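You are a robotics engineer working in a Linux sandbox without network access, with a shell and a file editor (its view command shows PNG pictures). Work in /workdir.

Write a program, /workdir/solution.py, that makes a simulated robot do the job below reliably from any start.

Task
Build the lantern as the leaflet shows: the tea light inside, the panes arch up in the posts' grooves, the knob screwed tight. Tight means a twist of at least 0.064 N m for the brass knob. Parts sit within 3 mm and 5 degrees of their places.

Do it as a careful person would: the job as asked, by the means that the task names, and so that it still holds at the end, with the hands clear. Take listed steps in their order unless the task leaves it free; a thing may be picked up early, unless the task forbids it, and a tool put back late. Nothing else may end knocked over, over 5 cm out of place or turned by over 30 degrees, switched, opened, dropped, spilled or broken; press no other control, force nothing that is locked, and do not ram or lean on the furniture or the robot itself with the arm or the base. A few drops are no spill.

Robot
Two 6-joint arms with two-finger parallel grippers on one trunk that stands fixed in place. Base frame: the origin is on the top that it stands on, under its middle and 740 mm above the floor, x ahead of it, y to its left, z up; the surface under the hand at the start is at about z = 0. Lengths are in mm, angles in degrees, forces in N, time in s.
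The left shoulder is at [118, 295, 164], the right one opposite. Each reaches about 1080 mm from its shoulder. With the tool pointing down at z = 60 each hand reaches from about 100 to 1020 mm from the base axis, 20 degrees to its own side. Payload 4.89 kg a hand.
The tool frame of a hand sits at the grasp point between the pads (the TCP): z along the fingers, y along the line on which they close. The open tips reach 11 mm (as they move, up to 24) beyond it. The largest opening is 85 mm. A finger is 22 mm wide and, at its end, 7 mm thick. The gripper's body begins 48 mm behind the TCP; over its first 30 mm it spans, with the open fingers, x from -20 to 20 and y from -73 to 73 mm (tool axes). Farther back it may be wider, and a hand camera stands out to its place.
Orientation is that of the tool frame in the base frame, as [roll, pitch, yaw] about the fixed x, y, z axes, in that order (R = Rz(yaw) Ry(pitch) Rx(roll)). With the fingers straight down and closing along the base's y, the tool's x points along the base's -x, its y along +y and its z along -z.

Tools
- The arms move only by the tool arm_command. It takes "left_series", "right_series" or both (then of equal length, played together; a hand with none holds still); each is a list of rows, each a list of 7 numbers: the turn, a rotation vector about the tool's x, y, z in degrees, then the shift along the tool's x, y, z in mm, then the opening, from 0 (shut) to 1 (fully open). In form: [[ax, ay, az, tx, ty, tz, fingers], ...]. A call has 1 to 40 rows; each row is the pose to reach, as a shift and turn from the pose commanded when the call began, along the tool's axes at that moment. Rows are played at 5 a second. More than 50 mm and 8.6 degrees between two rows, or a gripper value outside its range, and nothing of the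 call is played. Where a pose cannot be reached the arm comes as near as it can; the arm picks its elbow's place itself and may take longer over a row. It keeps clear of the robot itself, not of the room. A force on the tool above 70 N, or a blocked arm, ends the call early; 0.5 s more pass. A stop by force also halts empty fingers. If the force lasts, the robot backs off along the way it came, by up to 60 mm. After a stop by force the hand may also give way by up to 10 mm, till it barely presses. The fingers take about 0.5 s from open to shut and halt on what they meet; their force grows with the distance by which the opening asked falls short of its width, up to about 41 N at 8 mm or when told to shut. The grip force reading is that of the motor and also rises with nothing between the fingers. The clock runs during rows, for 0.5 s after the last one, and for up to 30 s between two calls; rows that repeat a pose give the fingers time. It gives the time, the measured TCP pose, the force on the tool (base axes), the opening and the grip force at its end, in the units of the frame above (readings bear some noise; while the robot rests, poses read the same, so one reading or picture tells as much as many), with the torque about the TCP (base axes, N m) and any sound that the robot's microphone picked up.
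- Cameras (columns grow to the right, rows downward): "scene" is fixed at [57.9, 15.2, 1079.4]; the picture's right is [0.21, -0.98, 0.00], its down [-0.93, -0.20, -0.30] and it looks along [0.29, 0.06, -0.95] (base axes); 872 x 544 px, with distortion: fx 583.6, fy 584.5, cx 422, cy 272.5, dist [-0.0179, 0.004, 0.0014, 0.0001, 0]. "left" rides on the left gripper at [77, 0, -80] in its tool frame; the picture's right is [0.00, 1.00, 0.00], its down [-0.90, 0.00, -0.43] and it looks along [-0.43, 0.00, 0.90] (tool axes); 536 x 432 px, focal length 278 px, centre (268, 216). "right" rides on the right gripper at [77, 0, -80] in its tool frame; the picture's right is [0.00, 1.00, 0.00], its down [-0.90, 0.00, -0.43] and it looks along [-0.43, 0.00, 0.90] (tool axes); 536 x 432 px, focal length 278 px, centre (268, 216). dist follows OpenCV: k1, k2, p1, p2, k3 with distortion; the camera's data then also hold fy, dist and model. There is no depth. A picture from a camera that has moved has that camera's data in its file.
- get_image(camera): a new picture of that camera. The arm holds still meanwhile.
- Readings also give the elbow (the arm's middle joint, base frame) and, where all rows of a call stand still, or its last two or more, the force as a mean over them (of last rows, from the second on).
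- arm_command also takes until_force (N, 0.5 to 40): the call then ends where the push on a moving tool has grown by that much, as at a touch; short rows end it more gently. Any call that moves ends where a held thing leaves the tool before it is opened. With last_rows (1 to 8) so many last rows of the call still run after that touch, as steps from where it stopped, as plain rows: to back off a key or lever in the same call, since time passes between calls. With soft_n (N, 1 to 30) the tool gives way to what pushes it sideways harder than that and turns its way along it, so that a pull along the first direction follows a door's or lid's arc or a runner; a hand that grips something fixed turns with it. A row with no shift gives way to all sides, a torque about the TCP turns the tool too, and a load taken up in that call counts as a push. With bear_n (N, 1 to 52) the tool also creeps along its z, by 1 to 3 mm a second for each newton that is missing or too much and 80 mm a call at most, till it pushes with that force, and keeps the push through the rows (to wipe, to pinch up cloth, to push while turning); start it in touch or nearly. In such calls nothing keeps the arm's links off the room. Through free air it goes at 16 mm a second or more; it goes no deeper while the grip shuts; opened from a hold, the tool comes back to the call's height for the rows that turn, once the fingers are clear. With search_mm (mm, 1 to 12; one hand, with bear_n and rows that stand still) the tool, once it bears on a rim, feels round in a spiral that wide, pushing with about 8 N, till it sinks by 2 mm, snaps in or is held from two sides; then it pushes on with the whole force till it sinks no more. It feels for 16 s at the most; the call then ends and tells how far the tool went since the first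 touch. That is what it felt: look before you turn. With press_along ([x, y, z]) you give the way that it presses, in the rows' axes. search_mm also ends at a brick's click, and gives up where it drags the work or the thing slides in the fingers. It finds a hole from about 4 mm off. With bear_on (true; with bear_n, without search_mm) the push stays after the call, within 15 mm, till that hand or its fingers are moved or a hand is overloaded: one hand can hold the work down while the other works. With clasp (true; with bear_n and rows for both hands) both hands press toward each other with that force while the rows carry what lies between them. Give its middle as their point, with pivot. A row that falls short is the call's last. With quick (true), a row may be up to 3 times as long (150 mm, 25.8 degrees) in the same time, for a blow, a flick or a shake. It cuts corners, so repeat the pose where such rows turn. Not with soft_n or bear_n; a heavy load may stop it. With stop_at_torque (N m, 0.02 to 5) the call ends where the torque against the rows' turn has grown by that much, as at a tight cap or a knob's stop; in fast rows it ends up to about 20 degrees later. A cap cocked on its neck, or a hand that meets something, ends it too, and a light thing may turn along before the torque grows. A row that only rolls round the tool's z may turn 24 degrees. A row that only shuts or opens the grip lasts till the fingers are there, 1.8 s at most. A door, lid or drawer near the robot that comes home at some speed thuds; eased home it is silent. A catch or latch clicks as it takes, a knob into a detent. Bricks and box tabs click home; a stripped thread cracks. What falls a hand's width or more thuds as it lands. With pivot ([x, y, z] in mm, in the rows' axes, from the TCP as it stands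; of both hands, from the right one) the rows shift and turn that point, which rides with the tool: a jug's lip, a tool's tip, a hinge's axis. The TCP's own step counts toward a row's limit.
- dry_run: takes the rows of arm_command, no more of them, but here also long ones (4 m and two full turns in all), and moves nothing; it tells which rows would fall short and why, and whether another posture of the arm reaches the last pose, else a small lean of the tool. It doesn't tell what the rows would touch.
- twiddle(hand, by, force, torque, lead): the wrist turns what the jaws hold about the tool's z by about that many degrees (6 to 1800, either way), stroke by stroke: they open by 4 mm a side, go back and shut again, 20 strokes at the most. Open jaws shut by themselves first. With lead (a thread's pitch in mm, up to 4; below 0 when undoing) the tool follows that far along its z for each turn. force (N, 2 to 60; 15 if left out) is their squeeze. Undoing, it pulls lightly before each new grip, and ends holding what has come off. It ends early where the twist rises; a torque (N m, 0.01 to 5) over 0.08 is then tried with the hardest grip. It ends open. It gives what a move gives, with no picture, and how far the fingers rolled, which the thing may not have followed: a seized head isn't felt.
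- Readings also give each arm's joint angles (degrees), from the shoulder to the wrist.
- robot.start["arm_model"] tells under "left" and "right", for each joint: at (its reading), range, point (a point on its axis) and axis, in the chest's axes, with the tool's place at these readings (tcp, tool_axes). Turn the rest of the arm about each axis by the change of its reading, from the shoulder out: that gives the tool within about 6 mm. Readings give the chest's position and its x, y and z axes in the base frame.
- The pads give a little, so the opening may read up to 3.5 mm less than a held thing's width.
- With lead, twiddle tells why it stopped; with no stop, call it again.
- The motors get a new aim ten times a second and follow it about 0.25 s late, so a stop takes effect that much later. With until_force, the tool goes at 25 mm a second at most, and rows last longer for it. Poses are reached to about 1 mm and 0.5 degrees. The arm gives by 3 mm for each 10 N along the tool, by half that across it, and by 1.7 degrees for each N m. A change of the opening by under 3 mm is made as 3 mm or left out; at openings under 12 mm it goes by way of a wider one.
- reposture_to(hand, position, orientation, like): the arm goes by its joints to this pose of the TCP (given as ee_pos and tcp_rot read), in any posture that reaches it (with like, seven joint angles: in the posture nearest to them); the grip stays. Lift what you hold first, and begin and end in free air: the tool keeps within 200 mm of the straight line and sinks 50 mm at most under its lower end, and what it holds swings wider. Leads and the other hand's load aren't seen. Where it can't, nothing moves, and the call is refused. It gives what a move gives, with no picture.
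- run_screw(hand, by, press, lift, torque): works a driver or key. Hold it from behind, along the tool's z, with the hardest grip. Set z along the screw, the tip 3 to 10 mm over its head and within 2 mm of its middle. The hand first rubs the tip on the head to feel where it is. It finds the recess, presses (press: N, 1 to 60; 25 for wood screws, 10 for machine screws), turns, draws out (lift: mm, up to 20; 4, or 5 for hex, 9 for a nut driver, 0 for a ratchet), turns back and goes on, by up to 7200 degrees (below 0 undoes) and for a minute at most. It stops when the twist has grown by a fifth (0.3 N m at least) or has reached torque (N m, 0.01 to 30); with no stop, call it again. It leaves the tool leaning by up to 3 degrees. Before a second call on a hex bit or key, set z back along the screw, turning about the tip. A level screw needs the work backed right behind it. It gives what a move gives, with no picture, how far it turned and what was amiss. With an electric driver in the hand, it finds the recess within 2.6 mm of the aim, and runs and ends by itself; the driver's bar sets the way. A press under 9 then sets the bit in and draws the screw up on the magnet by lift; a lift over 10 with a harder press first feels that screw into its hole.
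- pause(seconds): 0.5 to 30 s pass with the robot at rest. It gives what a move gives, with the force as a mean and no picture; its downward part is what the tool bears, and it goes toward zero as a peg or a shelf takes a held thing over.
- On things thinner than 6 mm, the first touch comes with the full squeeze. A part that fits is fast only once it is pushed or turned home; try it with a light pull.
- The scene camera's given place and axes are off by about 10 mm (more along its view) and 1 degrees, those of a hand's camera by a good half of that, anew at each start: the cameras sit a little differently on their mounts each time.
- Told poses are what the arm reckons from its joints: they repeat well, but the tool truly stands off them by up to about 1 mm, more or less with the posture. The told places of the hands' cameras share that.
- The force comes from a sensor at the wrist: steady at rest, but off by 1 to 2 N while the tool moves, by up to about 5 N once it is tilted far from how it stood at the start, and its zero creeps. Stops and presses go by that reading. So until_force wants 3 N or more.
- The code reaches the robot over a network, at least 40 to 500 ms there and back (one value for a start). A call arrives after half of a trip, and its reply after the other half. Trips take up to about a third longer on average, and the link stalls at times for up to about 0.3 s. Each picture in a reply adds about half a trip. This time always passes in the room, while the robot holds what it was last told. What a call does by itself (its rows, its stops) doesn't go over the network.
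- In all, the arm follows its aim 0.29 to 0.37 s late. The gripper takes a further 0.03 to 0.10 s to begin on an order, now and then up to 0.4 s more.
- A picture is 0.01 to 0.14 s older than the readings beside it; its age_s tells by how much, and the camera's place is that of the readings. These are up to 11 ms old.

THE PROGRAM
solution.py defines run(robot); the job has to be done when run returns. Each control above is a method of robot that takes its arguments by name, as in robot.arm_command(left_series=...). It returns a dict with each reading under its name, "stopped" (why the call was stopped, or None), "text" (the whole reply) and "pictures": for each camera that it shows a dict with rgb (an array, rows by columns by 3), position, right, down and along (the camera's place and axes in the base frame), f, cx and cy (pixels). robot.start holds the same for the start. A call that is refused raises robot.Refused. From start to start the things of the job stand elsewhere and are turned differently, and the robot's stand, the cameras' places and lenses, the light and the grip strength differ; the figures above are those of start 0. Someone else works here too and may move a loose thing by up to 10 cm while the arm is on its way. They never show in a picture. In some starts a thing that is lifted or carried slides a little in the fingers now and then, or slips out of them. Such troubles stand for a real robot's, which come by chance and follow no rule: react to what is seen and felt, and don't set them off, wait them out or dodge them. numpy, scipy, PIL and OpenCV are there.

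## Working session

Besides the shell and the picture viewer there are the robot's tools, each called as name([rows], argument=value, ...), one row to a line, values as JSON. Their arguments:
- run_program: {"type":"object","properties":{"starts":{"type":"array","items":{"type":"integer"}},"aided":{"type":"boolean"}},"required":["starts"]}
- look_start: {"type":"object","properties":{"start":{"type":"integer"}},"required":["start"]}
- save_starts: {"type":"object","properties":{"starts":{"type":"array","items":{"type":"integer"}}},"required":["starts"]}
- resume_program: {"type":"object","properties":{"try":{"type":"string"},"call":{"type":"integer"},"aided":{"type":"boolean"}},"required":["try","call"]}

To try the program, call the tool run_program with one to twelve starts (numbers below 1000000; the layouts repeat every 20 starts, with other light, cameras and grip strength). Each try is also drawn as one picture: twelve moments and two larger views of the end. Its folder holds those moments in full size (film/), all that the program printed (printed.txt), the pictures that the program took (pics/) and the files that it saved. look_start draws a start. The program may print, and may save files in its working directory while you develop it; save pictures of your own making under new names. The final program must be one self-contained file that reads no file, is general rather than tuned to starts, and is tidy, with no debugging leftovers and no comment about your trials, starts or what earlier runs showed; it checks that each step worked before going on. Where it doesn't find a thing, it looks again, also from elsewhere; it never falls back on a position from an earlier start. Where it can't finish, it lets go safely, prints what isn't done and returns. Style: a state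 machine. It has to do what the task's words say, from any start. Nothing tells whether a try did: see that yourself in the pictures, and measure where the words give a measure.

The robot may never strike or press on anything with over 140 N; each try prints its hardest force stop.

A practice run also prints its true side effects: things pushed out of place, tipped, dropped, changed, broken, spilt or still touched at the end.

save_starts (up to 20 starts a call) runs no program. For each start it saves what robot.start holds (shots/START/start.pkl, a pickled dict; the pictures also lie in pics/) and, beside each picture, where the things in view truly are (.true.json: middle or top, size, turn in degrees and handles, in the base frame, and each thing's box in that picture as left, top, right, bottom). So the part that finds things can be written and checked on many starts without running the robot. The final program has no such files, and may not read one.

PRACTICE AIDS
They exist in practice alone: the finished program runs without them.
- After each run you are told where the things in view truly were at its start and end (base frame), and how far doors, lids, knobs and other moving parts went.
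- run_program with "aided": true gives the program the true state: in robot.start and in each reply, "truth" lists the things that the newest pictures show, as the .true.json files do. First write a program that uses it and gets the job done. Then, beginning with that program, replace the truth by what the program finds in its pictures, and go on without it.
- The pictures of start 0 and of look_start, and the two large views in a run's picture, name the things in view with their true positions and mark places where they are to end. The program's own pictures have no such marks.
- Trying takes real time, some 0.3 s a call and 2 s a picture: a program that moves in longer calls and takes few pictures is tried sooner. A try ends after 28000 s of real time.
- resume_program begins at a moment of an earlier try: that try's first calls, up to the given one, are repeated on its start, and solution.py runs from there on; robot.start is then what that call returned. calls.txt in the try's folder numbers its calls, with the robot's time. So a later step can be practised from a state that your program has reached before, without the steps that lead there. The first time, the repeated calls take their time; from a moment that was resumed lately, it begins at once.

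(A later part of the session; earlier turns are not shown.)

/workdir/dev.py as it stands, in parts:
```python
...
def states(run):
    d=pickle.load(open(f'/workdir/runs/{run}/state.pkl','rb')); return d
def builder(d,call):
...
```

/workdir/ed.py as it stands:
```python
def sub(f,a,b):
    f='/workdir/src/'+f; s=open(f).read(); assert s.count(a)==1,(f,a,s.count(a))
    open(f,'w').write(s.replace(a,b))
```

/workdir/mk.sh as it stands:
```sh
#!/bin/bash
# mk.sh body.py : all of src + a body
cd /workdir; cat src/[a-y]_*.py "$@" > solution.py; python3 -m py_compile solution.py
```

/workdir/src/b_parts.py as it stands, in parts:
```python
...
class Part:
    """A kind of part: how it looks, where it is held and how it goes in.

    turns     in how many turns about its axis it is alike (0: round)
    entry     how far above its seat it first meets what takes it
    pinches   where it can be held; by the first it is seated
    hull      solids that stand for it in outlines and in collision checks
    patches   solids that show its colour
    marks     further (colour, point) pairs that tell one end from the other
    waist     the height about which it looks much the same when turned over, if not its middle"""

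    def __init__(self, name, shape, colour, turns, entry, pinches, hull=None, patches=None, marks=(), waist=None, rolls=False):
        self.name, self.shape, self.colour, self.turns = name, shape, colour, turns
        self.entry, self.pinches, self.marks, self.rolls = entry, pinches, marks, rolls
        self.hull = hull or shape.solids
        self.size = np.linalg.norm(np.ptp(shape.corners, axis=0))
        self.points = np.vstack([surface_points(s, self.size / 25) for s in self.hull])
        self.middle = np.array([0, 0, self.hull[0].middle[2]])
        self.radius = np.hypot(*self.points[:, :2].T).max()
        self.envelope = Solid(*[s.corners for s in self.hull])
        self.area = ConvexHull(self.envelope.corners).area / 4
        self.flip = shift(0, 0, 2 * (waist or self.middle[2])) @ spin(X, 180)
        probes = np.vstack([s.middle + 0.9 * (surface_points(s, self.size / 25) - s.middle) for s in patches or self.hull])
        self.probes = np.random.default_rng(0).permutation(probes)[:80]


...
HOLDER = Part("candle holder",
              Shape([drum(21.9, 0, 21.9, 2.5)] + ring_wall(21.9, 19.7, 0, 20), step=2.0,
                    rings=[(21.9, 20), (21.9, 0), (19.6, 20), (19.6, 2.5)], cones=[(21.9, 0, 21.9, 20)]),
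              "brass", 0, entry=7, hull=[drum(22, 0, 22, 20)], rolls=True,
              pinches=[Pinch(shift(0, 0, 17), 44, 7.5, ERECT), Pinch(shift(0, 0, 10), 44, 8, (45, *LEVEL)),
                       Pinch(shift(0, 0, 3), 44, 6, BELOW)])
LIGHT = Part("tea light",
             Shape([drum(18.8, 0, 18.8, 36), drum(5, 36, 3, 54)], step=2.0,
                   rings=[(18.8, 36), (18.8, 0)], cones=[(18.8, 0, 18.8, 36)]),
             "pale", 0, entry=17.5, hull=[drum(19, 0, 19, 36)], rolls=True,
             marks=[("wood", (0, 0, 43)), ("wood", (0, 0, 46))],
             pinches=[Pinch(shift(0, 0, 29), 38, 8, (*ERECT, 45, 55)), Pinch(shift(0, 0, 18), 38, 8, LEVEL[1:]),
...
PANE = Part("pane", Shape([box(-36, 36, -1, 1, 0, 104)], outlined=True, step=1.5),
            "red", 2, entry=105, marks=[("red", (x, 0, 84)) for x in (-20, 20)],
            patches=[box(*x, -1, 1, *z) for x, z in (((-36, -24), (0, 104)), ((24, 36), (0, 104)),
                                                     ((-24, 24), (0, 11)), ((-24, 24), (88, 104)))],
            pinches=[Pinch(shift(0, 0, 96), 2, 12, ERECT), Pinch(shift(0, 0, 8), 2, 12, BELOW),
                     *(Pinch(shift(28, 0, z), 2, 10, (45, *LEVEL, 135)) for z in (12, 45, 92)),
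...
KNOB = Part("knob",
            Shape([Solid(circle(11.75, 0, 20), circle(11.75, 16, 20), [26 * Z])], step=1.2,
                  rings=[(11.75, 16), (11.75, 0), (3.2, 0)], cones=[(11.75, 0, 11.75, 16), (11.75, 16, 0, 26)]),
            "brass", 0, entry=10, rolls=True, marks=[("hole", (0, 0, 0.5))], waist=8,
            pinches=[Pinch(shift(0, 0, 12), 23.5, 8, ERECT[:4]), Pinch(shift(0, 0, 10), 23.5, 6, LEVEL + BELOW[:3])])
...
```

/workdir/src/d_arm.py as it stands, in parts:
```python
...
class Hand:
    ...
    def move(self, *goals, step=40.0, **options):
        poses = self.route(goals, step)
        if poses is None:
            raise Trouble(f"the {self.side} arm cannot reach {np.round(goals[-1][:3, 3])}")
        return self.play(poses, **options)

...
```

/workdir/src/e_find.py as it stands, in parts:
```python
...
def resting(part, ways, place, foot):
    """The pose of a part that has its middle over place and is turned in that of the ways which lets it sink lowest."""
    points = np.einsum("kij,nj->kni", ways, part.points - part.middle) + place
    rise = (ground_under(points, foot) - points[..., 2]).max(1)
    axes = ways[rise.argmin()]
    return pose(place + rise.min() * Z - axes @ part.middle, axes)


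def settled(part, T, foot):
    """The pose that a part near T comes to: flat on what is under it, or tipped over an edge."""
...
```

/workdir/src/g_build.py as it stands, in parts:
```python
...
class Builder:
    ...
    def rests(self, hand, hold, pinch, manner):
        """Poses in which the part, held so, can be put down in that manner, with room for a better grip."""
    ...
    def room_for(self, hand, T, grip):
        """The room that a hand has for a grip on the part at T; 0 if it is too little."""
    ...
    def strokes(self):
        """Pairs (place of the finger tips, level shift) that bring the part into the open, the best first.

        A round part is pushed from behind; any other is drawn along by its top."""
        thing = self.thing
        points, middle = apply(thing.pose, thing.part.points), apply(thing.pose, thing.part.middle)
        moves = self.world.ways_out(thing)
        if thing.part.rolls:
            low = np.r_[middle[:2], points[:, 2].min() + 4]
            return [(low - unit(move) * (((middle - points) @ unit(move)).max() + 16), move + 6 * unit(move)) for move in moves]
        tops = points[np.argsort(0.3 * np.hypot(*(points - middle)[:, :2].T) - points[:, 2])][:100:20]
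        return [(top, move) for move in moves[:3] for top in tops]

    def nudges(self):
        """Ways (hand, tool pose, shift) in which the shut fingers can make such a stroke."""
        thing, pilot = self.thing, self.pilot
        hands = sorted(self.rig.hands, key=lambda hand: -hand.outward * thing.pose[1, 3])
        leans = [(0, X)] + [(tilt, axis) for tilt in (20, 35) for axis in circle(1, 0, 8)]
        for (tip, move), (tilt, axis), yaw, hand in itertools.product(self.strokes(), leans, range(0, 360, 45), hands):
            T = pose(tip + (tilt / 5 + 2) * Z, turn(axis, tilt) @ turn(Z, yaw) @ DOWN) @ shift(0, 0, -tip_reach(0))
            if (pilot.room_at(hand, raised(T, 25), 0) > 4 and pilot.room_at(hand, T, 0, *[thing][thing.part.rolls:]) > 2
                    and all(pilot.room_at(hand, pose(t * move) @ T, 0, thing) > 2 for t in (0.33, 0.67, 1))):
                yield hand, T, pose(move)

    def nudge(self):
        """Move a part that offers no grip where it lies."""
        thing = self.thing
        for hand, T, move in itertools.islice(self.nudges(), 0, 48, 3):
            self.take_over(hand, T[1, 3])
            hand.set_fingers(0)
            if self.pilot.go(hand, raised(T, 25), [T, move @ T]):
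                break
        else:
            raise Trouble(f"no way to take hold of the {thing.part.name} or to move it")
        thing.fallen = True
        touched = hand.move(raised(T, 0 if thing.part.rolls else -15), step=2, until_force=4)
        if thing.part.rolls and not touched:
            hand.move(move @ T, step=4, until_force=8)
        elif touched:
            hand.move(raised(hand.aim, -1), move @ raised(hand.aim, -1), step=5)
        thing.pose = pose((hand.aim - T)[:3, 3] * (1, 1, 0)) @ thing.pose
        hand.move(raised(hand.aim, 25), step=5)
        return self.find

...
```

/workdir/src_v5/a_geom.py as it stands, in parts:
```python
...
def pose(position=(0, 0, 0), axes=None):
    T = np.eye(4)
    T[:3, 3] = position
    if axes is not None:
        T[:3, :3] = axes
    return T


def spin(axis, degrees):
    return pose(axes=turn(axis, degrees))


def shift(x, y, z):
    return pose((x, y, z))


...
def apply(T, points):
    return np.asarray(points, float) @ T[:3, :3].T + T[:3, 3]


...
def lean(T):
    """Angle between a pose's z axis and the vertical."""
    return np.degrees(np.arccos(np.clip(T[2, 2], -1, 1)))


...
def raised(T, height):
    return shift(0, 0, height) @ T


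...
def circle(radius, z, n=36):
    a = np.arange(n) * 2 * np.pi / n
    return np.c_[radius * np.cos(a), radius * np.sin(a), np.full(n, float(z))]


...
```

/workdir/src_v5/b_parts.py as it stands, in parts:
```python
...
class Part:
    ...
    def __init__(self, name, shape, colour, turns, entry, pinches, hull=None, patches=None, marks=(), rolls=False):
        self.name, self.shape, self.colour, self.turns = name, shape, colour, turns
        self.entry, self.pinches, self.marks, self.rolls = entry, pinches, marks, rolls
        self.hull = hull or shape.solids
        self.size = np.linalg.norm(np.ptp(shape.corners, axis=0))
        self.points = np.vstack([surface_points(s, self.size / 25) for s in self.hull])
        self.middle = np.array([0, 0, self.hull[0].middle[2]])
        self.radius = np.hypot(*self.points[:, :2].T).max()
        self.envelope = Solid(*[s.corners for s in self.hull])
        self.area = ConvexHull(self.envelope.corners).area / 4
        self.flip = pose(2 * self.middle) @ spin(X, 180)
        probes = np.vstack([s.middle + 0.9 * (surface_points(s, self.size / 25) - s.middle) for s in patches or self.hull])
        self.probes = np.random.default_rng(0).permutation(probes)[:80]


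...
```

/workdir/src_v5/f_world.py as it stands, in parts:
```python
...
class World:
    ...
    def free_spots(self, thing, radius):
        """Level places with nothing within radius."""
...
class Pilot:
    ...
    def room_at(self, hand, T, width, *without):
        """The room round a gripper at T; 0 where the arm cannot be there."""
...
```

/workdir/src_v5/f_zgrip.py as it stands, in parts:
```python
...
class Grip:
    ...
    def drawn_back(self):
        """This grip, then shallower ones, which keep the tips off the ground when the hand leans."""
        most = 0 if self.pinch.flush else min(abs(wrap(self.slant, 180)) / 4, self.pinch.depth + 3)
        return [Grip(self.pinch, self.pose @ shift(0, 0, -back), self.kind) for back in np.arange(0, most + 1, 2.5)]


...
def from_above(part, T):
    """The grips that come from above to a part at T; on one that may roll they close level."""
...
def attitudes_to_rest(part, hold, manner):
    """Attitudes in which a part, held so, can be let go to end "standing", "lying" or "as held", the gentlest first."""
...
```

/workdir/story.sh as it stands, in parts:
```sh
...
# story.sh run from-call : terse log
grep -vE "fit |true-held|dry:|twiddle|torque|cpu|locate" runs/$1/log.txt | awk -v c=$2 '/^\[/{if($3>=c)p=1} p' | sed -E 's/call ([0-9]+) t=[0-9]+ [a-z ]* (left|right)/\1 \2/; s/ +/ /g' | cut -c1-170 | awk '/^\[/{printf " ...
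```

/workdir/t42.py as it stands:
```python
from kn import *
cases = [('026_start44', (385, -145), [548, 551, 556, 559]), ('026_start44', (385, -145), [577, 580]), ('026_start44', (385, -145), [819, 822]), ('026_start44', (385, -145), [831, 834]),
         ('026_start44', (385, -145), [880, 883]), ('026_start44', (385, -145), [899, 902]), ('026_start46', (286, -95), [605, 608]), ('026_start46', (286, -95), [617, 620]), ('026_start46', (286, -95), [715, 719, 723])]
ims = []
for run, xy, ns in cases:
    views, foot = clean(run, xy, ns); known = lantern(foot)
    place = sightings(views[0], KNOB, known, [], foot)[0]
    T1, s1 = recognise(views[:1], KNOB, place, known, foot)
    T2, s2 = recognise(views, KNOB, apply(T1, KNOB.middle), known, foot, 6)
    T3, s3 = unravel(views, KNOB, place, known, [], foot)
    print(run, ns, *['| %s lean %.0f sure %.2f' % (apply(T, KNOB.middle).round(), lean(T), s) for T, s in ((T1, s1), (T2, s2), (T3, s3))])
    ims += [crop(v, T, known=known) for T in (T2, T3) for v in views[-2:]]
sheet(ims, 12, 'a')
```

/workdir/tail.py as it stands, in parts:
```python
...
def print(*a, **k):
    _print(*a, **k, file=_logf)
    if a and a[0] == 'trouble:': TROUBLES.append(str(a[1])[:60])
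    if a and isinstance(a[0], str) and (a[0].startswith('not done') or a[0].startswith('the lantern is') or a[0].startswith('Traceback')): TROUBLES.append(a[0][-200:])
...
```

```bash
cd /workdir; for r in 4 17; do echo "== $r"; grep -vE "fit |true-held|dry:|twiddle|^\[recover|^\[find\]|^\[search|forced" runs/028_start$r/log.txt | awk '/^DROP |^trouble/{p=1} /^\[/{s=$1} /   at/{if(s!="[examine]"&&s!="[put_down]")next; s=""} p' | sed -E 's/call ([0-9]+) t=[0-9]+ [a-z ]* (left|right)/\1 \2/; s/ +/ /g; s/yaw [-0-9.]+//' | cut -c1-150 | awk '/^\[/{printf "%s ",$0; next}/^ cpu/{printf "(%s) ",$2; next}{print}' | tail -24; echo; tail -1 runs/028_start$r/log.txt; done
```

```text
== 4
DROP nudge [205.34 2.29 9.95]
[nudge] 119 left (11.7) [examine] 132 right (23.3)  at [184.05 -33.62 10.51] lean 0.7  [([184.0, -33.0, 10.0], 0, 114.0)]
[approach] 142 right (3.1) [grasp] 144 right [carry] 148 right [insert] 150 right insert candle holder [0 0] above 0.71 [ 0.2 -0.5 0.3]
[release] 159 right [verify] 161 right seated candle holder [ 1.34 0.14 -0.77 0.48 -1.61 -0. ] 0.92 220 1.1 1.7
[choose] 163 right  locate tea light [241.88 -88.45 8. ] -> [241.56 -88.67 8.38]
(5.0) DROP nudge [241.57 -88.7 26.38]
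[nudge] 171 right [examine] 180 right (24.7)  at [241.36 -43.09 35.41] lean 0.0  [([242.0, -42.0, 36.0], 0, -135.0)]
[approach] 191 right [grasp] 193 right [carry] 197 right DROP tea light at [ 344.19 -256.56 51.8 ] after 3 attempts
[examine] 206 right (24.3)  at [ 342.01 -270.01 35.35] lean 0.5  [([342.0, -269.0, 36.0], 0, 113.0)]
[approach] 215 right [grasp] 217 right [carry] 221 right [insert] 223 right insert tea light [0 0] above 0.41 [ 0.5 -0.4 1.3]
[release] 232 right [verify] 234 right seated tea light [ 0.45 0.18 0.28 0.01 -0.29 -0. ] 0.97 170 0.5 0.3
[choose] 236 right [finish] 236 right the lantern is built
calls 240 pictures 63 cpu 165 real 768

calls 240 pictures 63 cpu 165 real 768
== 17
DROP knob at [289.73 331.35 96.62] after 1 attempts
[examine] 282 left (24.8)  at [290.64 341.5 22.16] lean 0.5  [([291.0, 341.0, 22.0], 0, -10.0)]
[approach] 294 left (8.2) [grasp] 298 left [carry] 302 left [put_down] 302 left  at [294.99 175.07 22.84] lean 0.1  [([295.0, 174.0, 22.0], 0, 45.0)]
[examine] 312 left (24.7)  at [295.46 174.65 22.25] lean 1.7  [([295.0, 174.0, 22.0], 0, 45.0)]
[approach] 322 left (3.5) [grasp] 324 left [carry] 328 left DROP knob at [368.28 218.96 53.61] after 6 attempts
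[examine] 337 left (23.7)  at [380.25 223.82 34.13] lean 1.1  [([380.0, 223.0, 34.0], 0, -111.0)]
[approach] 347 left (3.9) [grasp] 349 left [carry] 353 left  STOP arm_command stopped in row 6 (left hand): the held thing left the tool; the commanded pose is now the measured one [380.6 223.3 217.01] []
trouble: stopped in row 6 (left hand): the held thing left the tool; the commanded pose is now the measured one
[examine] 360 left (24.3)  at [375.07 221.61 34.09] lean 1.8  [([375.0, 221.0, 34.0], 0, -108.0)]
[approach] 370 left (4.2) [grasp] 373 left [carry] 377 left [insert] 380 left insert knob [0 0] above 6.54 [-0.8 0.5 1.6]
[screw] 389 left  STOP arm_command stopped in row 6 (left hand): the torque grew by the amount asked; the commanded pose is now the measured one [386.1 56.4 208.91] []
 torque stopped in row 6 (left hand): the torque grew by the amount asked; the commanded pose is now the measured one [0.03, -0.07, 0.03] [-0.01, -0.1
[verify] 410 left seated knob [ 0.88 -0.03 -0.54 -0.19 0.41 -0. ] 0.86 85 1.0 0.5
[choose] 411 left [finish] 411 left the lantern is built
calls 413 pictures 108 cpu 204 real 1992

calls 413 pictures 108 cpu 204 real 1992
```

```bash
cd /workdir; python3 - <<'E'
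from ed import sub
sub('g_build.py','''        touched = hand.move(raised(T, 0 if thing.part.rolls else -15), step=2, until_force=4)
        if thing.part.rolls and not touched:
            hand.move(move @ T, step=4, until_force=8)
        elif touched:
''','''        if thing.part.rolls:
            if not hand.move(T, step=2, until_force=4):
                hand.move(move @ T, step=4, until_force=8)
        elif hand.move(raised(T, -15), step=2, until_force=4):
''')
sub('g_build.py','''            if (pilot.room_at(hand, raised(T, 25), 0) > 4 and pilot.room_at(hand, T, 0, *[thing][thing.part.rolls:]) > 2
''','''            if (pilot.room_at(hand, raised(T, 25), 0) > 4 and pilot.room_at(hand, T, 0, *touched) > 2
''')
sub('g_build.py','''        leans = [(0, X)] + [(tilt, axis) for tilt in (20, 35) for axis in circle(1, 0, 8)]
''','''        leans = [(0, X)] + [(tilt, axis) for tilt in (20, 35) for axis in circle(1, 0, 8)]
        touched = [] if thing.part.rolls else [thing]
''')
E
cat > t48.py <<'E'
from dev import *
for run, call in eval(sys.argv[1]):
  d = states(run)
  for real in (False, True):
    b = builder(d, call); t = time.time()
    if real:
        for x in b.world.things:
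            if x.part in (LIGHT, HOLDER, PANE): x.pose = None
    print(run, call, b.name, b.hand.side, 'real' if real else 'clutter', 'slant', b.grip.slant, len(list(b.world.free_spots(b.thing, KNOB.size / 2 + 26))))
    for T in itertools.islice(b.rests(b.hand, b.hold, b.grip.pinch, 'lying'), 3): print('   ', apply(T, KNOB.middle), T[:3, 2], '%.0f s' % (time.time() - t))
    print('   %.0f s' % (time.time() - t), flush=True)
E
python3 t48.py "[('027_start4', 476)]" > /tmp/o1 2>&1 & python3 t48.py "[('027_start4', 327), ('027_start8', 359)]"; wait; cat /tmp/o1
```

```text
027_start4 327 put_down left clutter slant 135.0 240
   3 s
027_start4 327 put_down left real slant 135.0 265
   3 s
027_start8 359 put_down left clutter slant 148.0 236
   2 s
027_start8 359 put_down left real slant 148.0 265
   3 s
027_start4 476 put_down right clutter slant 99.99999999999999 240
   4 s
027_start4 476 put_down right real slant 99.99999999999999 265
   5 s
```

```bash
cd /workdir; cat > t49.py <<'E'
from dev import *
b = builder(states('027_start8'), 359); hand = b.hand; foot = b.world.foot
for axes in attitudes_to_rest(KNOB, b.hold, 'lying'):
    T = resting(KNOB, axes[None], apply(foot, (-90, 130, 0)) * (1, 1, 0) + 9 * Z, foot); S = settled(KNOB, T, foot)
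    print('lean', lean(T), lean(S), S[:3, 3])
    for g in from_above(KNOB, S):
        print('  ', g.kind, round(g.slant), (S @ g.pose)[:3, 2], [round(b.room_for(hand, S, k), 1) for k in g.drawn_back()])
    break
E
python3 t49.py; grep -n "def can_take" -A8 src/g_build.py
```

```text
lean 90.0 139.9699118053523 [302.57 185.03  28.91]
   (1, 0, -164.0) 164 [-0.83  0.   -0.56] [0.0, np.float64(2.2)]
   (1, 0, -164.0) 164 [-0.41  0.   -0.91] [np.float64(4.0), np.float64(6.3)]
   (1, 0, -148.0) 148 [-0.14  0.   -0.99] [np.float64(6.6), np.float64(9.1), np.float64(9.9), np.float64(9.9)]
   (1, 0, -135.0) 135 [ 0.09 -0.   -1.  ] [np.float64(7.2), np.float64(9.5), np.float64(9.3), np.float64(9.1)]
   (1, 0, -125.0) 125 [ 0.26 -0.   -0.97] [np.float64(4.3), np.float64(4.5), np.float64(4.1), np.float64(4.6)]
   (1, 0, -110.0) 110 [ 0.5  -0.   -0.87] [0.0, 0.0, 0.0, 0.0]
   (1, 0, -100.0) 100 [ 0.64 -0.   -0.77] [0.0, 0.0, 0.0, 0.0]
   (1, 0, -90.0) 90 [ 0.77 -0.   -0.64] [0.0, 0.0, 0.0, 0.0]
   (1, 0, -80.0) 80 [ 0.87 -0.   -0.5 ] [0.0, 0.0, 0.0, 0.0]
   (1, 0, 80.0) 80 [ 0.87 -0.   -0.5 ] [0.0, 0.0, 0.0, 0.0]
   (1, 0, 90.0) 90 [ 0.77 -0.   -0.64] [0.0, 0.0, 0.0, 0.0]
   (1, 0, 100.0) 100 [ 0.64 -0.   -0.77] [0.0, 0.0, 0.0, 0.0]
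   (1, 0, 110.0) 110 [ 0.5  -0.   -0.87] [0.0, 0.0, 0.0, 0.0]
   (1, 0, 125.0) 125 [ 0.26 -0.   -0.97] [np.float64(4.3), np.float64(4.5), np.float64(4.1), np.float64(4.6)]
   (1, 0, 135.0) 135 [ 0.09 -0.   -1.  ] [np.float64(7.2), np.float64(9.5), np.float64(9.3), np.float64(9.1)]
   (1, 0, 148.0) 148 [-0.14  0.   -0.99] [np.float64(6.6), np.float64(9.1), np.float64(9.9), np.float64(9.9)]
   (1, 0, 164.0) 164 [-0.41  0.   -0.91] [np.float64(4.0), np.float64(6.3)]
   (1, 0, 164.0) 164 [-0.83  0.   -0.56] [0.0, 0.0]
245:        def can_take(T):
246-            if part.rolls and manner == "lying":
247-                better = [back for grip in from_above(part, T) if grip.slant < 60 for back in grip.drawn_back()[::-2]]
248-            else:
249-                better = [grip for grip in from_above(part, T) if lean(T @ grip.pose) > 178]
250-            return any(self.room_for(hand, T, grip) for grip in better[::len(better) // 12 + 1])
251-
252-        for axes in attitudes_to_rest(part, hold, manner):
253-            hand_low = apply(pose(axes=axes) @ inv(hold), hand_points(round(pinch.width)))[:, 2].min()
```

```bash
cd /workdir; python3 - <<'E'
from ed import sub
sub('b_parts.py','''    waist     the height about which it looks much the same when turned over, if not its middle"""
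''','''    waist     the height of the middle of its bulk, if that is not halfway up"""
''')
sub('b_parts.py','''np.array([0, 0, self.hull[0].middle[2]])''','''np.array([0, 0, waist or self.hull[0].middle[2]])''')
sub('b_parts.py','''shift(0, 0, 2 * (waist or self.middle[2])) @ spin(X, 180)''','''pose(2 * self.middle) @ spin(X, 180)''')
E
sed -i "s/('026_start46', (286, -95), \[715, 719, 723\])\]/('026_start46', (286, -95), [715, 719, 723]), ('026_start44', (385, -145), [532, 535]), ('026_start48', (385, 55), [564, 567]), ('025_start30', (335, 5), [529, 533])]/" t42.py
python3 t48.py "[('027_start4', 476), ('027_start4', 327), ('027_start8', 359)]" > /tmp/o1 2>&1 & python3 t42.py; wait; cat /tmp/o1
```

```text
026_start44 [548, 551, 556, 559] | [335.  80.  21.] lean 90 sure 0.87 | [332.  78.  23.] lean 43 sure 0.73 | [332.  78.  23.] lean 137 sure 0.98
026_start44 [577, 580] | [298.  -7.  17.] lean 0 sure 0.86 | [295.  -5.  27.] lean 1 sure 0.83 | [295.  -5.  27.] lean 179 sure 0.94
026_start44 [819, 822] | [ 312. -274.   20.] lean 90 sure 0.91 | [ 310. -274.   21.] lean 90 sure 0.71 | [ 312. -274.   21.] lean 91 sure 0.75
026_start44 [831, 834] | [ 310. -276.   21.] lean 90 sure 0.79 | [ 312. -274.   21.] lean 90 sure 0.93 | [ 312. -274.   21.] lean 91 sure 0.88
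026_start44 [880, 883] | [ 309. -272.   20.] lean 90 sure 0.95 | [ 308. -272.   21.] lean 90 sure 0.96 | [ 308. -272.   21.] lean 91 sure 0.76
026_start44 [899, 902] | [ 308. -272.   21.] lean 90 sure 0.94 | [ 306. -273.   17.] lean 0 sure 0.71 | [ 308. -272.   21.] lean 90 sure 0.98
026_start46 [605, 608] | [ 166. -151.   17.] lean 0 sure 0.92 | [ 166. -151.   17.] lean 0 sure 0.88 | [ 165. -151.   17.] lean 1 sure 0.88
026_start46 [617, 620] | [ 204. -210.   17.] lean 0 sure 0.91 | [ 204. -210.   17.] lean 0 sure 0.87 | [ 203. -210.   18.] lean 1 sure 0.86
026_start46 [715, 719, 723] | [210.   8.  17.] lean 0 sure 0.87 | [211.   9.  17.] lean 0 sure 0.86 | [211.   9.  17.] lean 1 sure 0.86
026_start44 [532, 535] | [271. 141.  17.] lean 0 sure 0.96 | [271. 141.  17.] lean 0 sure 0.92 | [271. 141.  17.] lean 1 sure 0.90
026_start48 left 7 [ 0.31 -1.42 -0.03 -0.   -0.    0.04] 0.92 [2.   1.25 3.04 0.41 0.32 0.36]
026_start48 right 7 [-0.69  0.6   0.4  -0.   -0.   -0.05] 0.96 [ 2.54  3.29 -8.79 -0.24 -0.05  0.28]
026_start48 [564, 567] | [286.  94.  17.] lean 0 sure 0.91 | [286.  94.  17.] lean 0 sure 0.88 | [286.  94.  17.] lean 1 sure 0.87
025_start30 left 7 [-0.66 -0.09  0.23  0.   -0.    0.11] 0.96 [ 0.05  1.46 -3.01 -0.6   0.37 -0.36]
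025_start30 right 7 [ 1.03 -0.35  0.46  0.   -0.   -0.03] 0.95 [ 5.02 -2.96  5.45 -0.04 -0.18  0.32]
025_start30 [529, 533] | [451. 238.  17.] lean 0 sure 0.98 | [451. 238.  16.] lean 0 sure 0.96 | [452. 238.  16.] lean 1 sure 0.90
027_start4 476 put_down right clutter slant 99.99999999999999 240
    [ 295.31 -345.92   22.37] [-0.   -0.97  0.26] 3 s
    [ 295.25 -305.92   22.37] [ 0.    0.97 -0.26] 4 s
   5 s
027_start4 476 put_down right real slant 99.99999999999999 265
    [ 315.34 -365.89   20.7 ] [-0. -1. -0.] 2 s
    [ 275.15 -245.95   22.37] [ 0.68 -0.68  0.26] 2 s
    [ 295.31 -345.92   22.37] [-0.   -0.97  0.26] 3 s
   3 s
027_start4 327 put_down left clutter slant 135.0 240
    [294.79 -25.92  22.32] [ 0.68  0.68 -0.26] 1 s
    [294.69  34.08  22.32] [-0.   -0.97 -0.26] 1 s
    [294.69  34.08  22.32] [ 0.    0.97 -0.26] 1 s
   1 s
027_start4 327 put_down left real slant 135.0 265
    [294.79 -25.92  22.32] [ 0.68  0.68 -0.26] 1 s
    [294.73  14.08  22.32] [-0.   -0.97 -0.26] 1 s
    [294.73  14.08  22.32] [ 0.68  0.68 -0.26] 1 s
   1 s
027_start8 359 put_down left clutter slant 148.0 236
    [294.04 295.04  20.68] [-0. -1.  0.] 1 s
   3 s
027_start8 359 put_down left real slant 148.0 265
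    [294.17 215.04  20.68] [-0.71 -0.71  0.  ] 1 s
    [294.14 235.04  20.68] [-0.71 -0.71  0.  ] 1 s
    [294.11 255.04  20.68] [-0.71 -0.71  0.  ] 1 s
   1 s
```

```bash
cd /workdir; ./mk.sh; grep -n "print(\|open(\|pickle" solution.py; wc solution.py; python3 -c "import ast;ast.parse(open('solution.py').read())"; python3 -m pyflakes solution.py 2>/dev/null | head; diff <(cat final_candidate_1.txt) solution.py | head -300
```

```text
1469:                print("trouble:", trouble)
2168:        print("not done: " + ", ".join(left) if left else "the lantern is built")
  2172  13492 108054 solution.py
266c266,267
<     marks     further (colour, point) pairs that tell one end from the other"""
---
>     marks     further (colour, point) pairs that tell one end from the other
>     waist     the height of the middle of its bulk, if that is not halfway up"""
268c269
<     def __init__(self, name, shape, colour, turns, entry, pinches, hull=None, patches=None, marks=(), rolls=False):
---
>     def __init__(self, name, shape, colour, turns, entry, pinches, hull=None, patches=None, marks=(), waist=None, rolls=False):
274c275
<         self.middle = np.array([0, 0, self.hull[0].middle[2]])
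---
>         self.middle = np.array([0, 0, waist or self.hull[0].middle[2]])
328,329c329,330
<                   rings=[(11.75, 16), (11.75, 0)], cones=[(11.75, 0, 11.75, 16), (11.75, 16, 0, 26)]),
<             "brass", 0, entry=10, rolls=True,
---
>                   rings=[(11.75, 16), (11.75, 0), (3.2, 0)], cones=[(11.75, 0, 11.75, 16), (11.75, 16, 0, 26)]),
>             "brass", 0, entry=10, rolls=True, marks=[("hole", (0, 0, 0.5))], waist=8,
886a888
>         "hole": ramp(bright / cv2.morphologyEx(bright, cv2.MORPH_CLOSE, np.ones((19, 19))), 0.65, 0.45),
1437c1439
< ATTEMPTS = 24
---
> ATTEMPTS = 30
1456a1459
>         self.rested = []                  # places at which the part was put down
1535c1538
<         self.attempts, self.missed, self.dead_ends = 0, [], []
---
>         self.attempts, self.missed, self.dead_ends, self.rested = 0, [], [], []
1578a1582
>         thing.fallen |= self.attempts > 3
1613d1616
<         thing.fallen |= self.attempts > 3
1668c1671
<         """Poses in which the part, held so, can be put down in that manner, with room to take it from straight above."""
---
>         """Poses in which the part, held so, can be put down in that manner, with room for a better grip."""
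1672c1675,1676
<                        key=lambda place: np.linalg.norm(place - handy))
---
>                        key=lambda place: np.linalg.norm(place - handy)
>                        + 40 * sum(np.linalg.norm((place - earlier)[:2]) < 40 for earlier in self.rested))
1675,1676c1679,1683
<             plumb = [grip for grip in from_above(part, T) if lean(T @ grip.pose) > 178]
<             return any(self.room_for(hand, T, grip) for grip in plumb[::len(plumb) // 12 + 1])
---
>             if part.rolls and manner == "lying":
>                 better = [back for grip in from_above(part, T) if grip.slant < 60 for back in grip.drawn_back()[::-2]]
>             else:
>                 better = [grip for grip in from_above(part, T) if lean(T @ grip.pose) > 178]
>             return any(self.room_for(hand, T, grip) for grip in better[::len(better) // 12 + 1])
1762c1769
<             return self.drag
---
>             return self.nudge
1765,1767c1772,1776
<     def drags(self):
<         """Ways (hand, tool pose, shift) to set the shut fingers on the part and draw it into the open, the best first."""
<         thing, pilot = self.thing, self.pilot
---
>     def strokes(self):
>         """Pairs (place of the finger tips, level shift) that bring the part into the open, the best first.
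> 
>         A round part is pushed from behind; any other is drawn along by its top."""
>         thing = self.thing
1769,1770c1778,1788
<         touches = points[np.argsort(0.3 * np.hypot(*(points - middle)[:, :2].T) - points[:, 2])][:100:20]
<         hands = sorted(self.rig.hands, key=lambda hand: -hand.outward * middle[1])
---
>         moves = self.world.ways_out(thing)
>         if thing.part.rolls:
>             low = np.r_[middle[:2], points[:, 2].min() + 4]
>             return [(low - unit(move) * (((middle - points) @ unit(move)).max() + 16), move + 6 * unit(move)) for move in moves]
>         tops = points[np.argsort(0.3 * np.hypot(*(points - middle)[:, :2].T) - points[:, 2])][:100:20]
>         return [(top, move) for move in moves[:3] for top in tops]
> 
>     def nudges(self):
>         """Ways (hand, tool pose, shift) in which the shut fingers can make such a stroke."""
>         thing, pilot = self.thing, self.pilot
>         hands = sorted(self.rig.hands, key=lambda hand: -hand.outward * thing.pose[1, 3])
1772,1776c1790,1794
<         for move, touch, (tilt, axis), yaw, hand in itertools.product(
<                 self.world.ways_out(thing)[:3], touches, leans, range(0, 360, 45), hands):
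<             T = pose(touch, turn(axis, tilt) @ turn(Z, yaw) @ DOWN) @ shift(0, 0, -tip_reach(0))
<             if pilot.room_at(hand, raised(T, 25), 0) > 4 and all(
<                     pilot.room_at(hand, pose(t * move) @ raised(T, tilt / 5 + 2), 0, thing) > 2 for t in (0, 0.5, 1)):
---
>         touched = [] if thing.part.rolls else [thing]
>         for (tip, move), (tilt, axis), yaw, hand in itertools.product(self.strokes(), leans, range(0, 360, 45), hands):
>             T = pose(tip + (tilt / 5 + 2) * Z, turn(axis, tilt) @ turn(Z, yaw) @ DOWN) @ shift(0, 0, -tip_reach(0))
>             if (pilot.room_at(hand, raised(T, 25), 0) > 4 and pilot.room_at(hand, T, 0, *touched) > 2
>                     and all(pilot.room_at(hand, pose(t * move) @ T, 0, thing) > 2 for t in (0.33, 0.67, 1))):
1779c1797
<     def drag(self):
---
>     def nudge(self):
1782c1800
<         for hand, T, move in itertools.islice(self.drags(), 0, 24, 3):
---
>         for hand, T, move in itertools.islice(self.nudges(), 0, 48, 3):
1786,1792c1804,1815
<                 thing.fallen = True
<                 if hand.move(raised(T, -5), step=2, until_force=4):
<                     hand.move(raised(hand.aim, -1), move @ raised(hand.aim, -1), step=5)
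<                     thing.pose = move @ thing.pose
<                 hand.move(raised(hand.aim, 25), step=5)
<                 return self.find
<         raise Trouble(f"no way to take hold of the {thing.part.name} or to move it")
---
>                 break
>         else:
>             raise Trouble(f"no way to take hold of the {thing.part.name} or to move it")
>         thing.fallen = True
>         if thing.part.rolls:
>             if not hand.move(T, step=2, until_force=4):
>                 hand.move(move @ T, step=4, until_force=8)
>         elif hand.move(raised(T, -15), step=2, until_force=4):
>             hand.move(raised(hand.aim, -1), move @ raised(hand.aim, -1), step=5)
>         thing.pose = pose((hand.aim - T)[:3, 3] * (1, 1, 0)) @ thing.pose
>         hand.move(raised(hand.aim, 25), step=5)
>         return self.find
1901a1925
>         self.rested.append(T[:3, 3])
```

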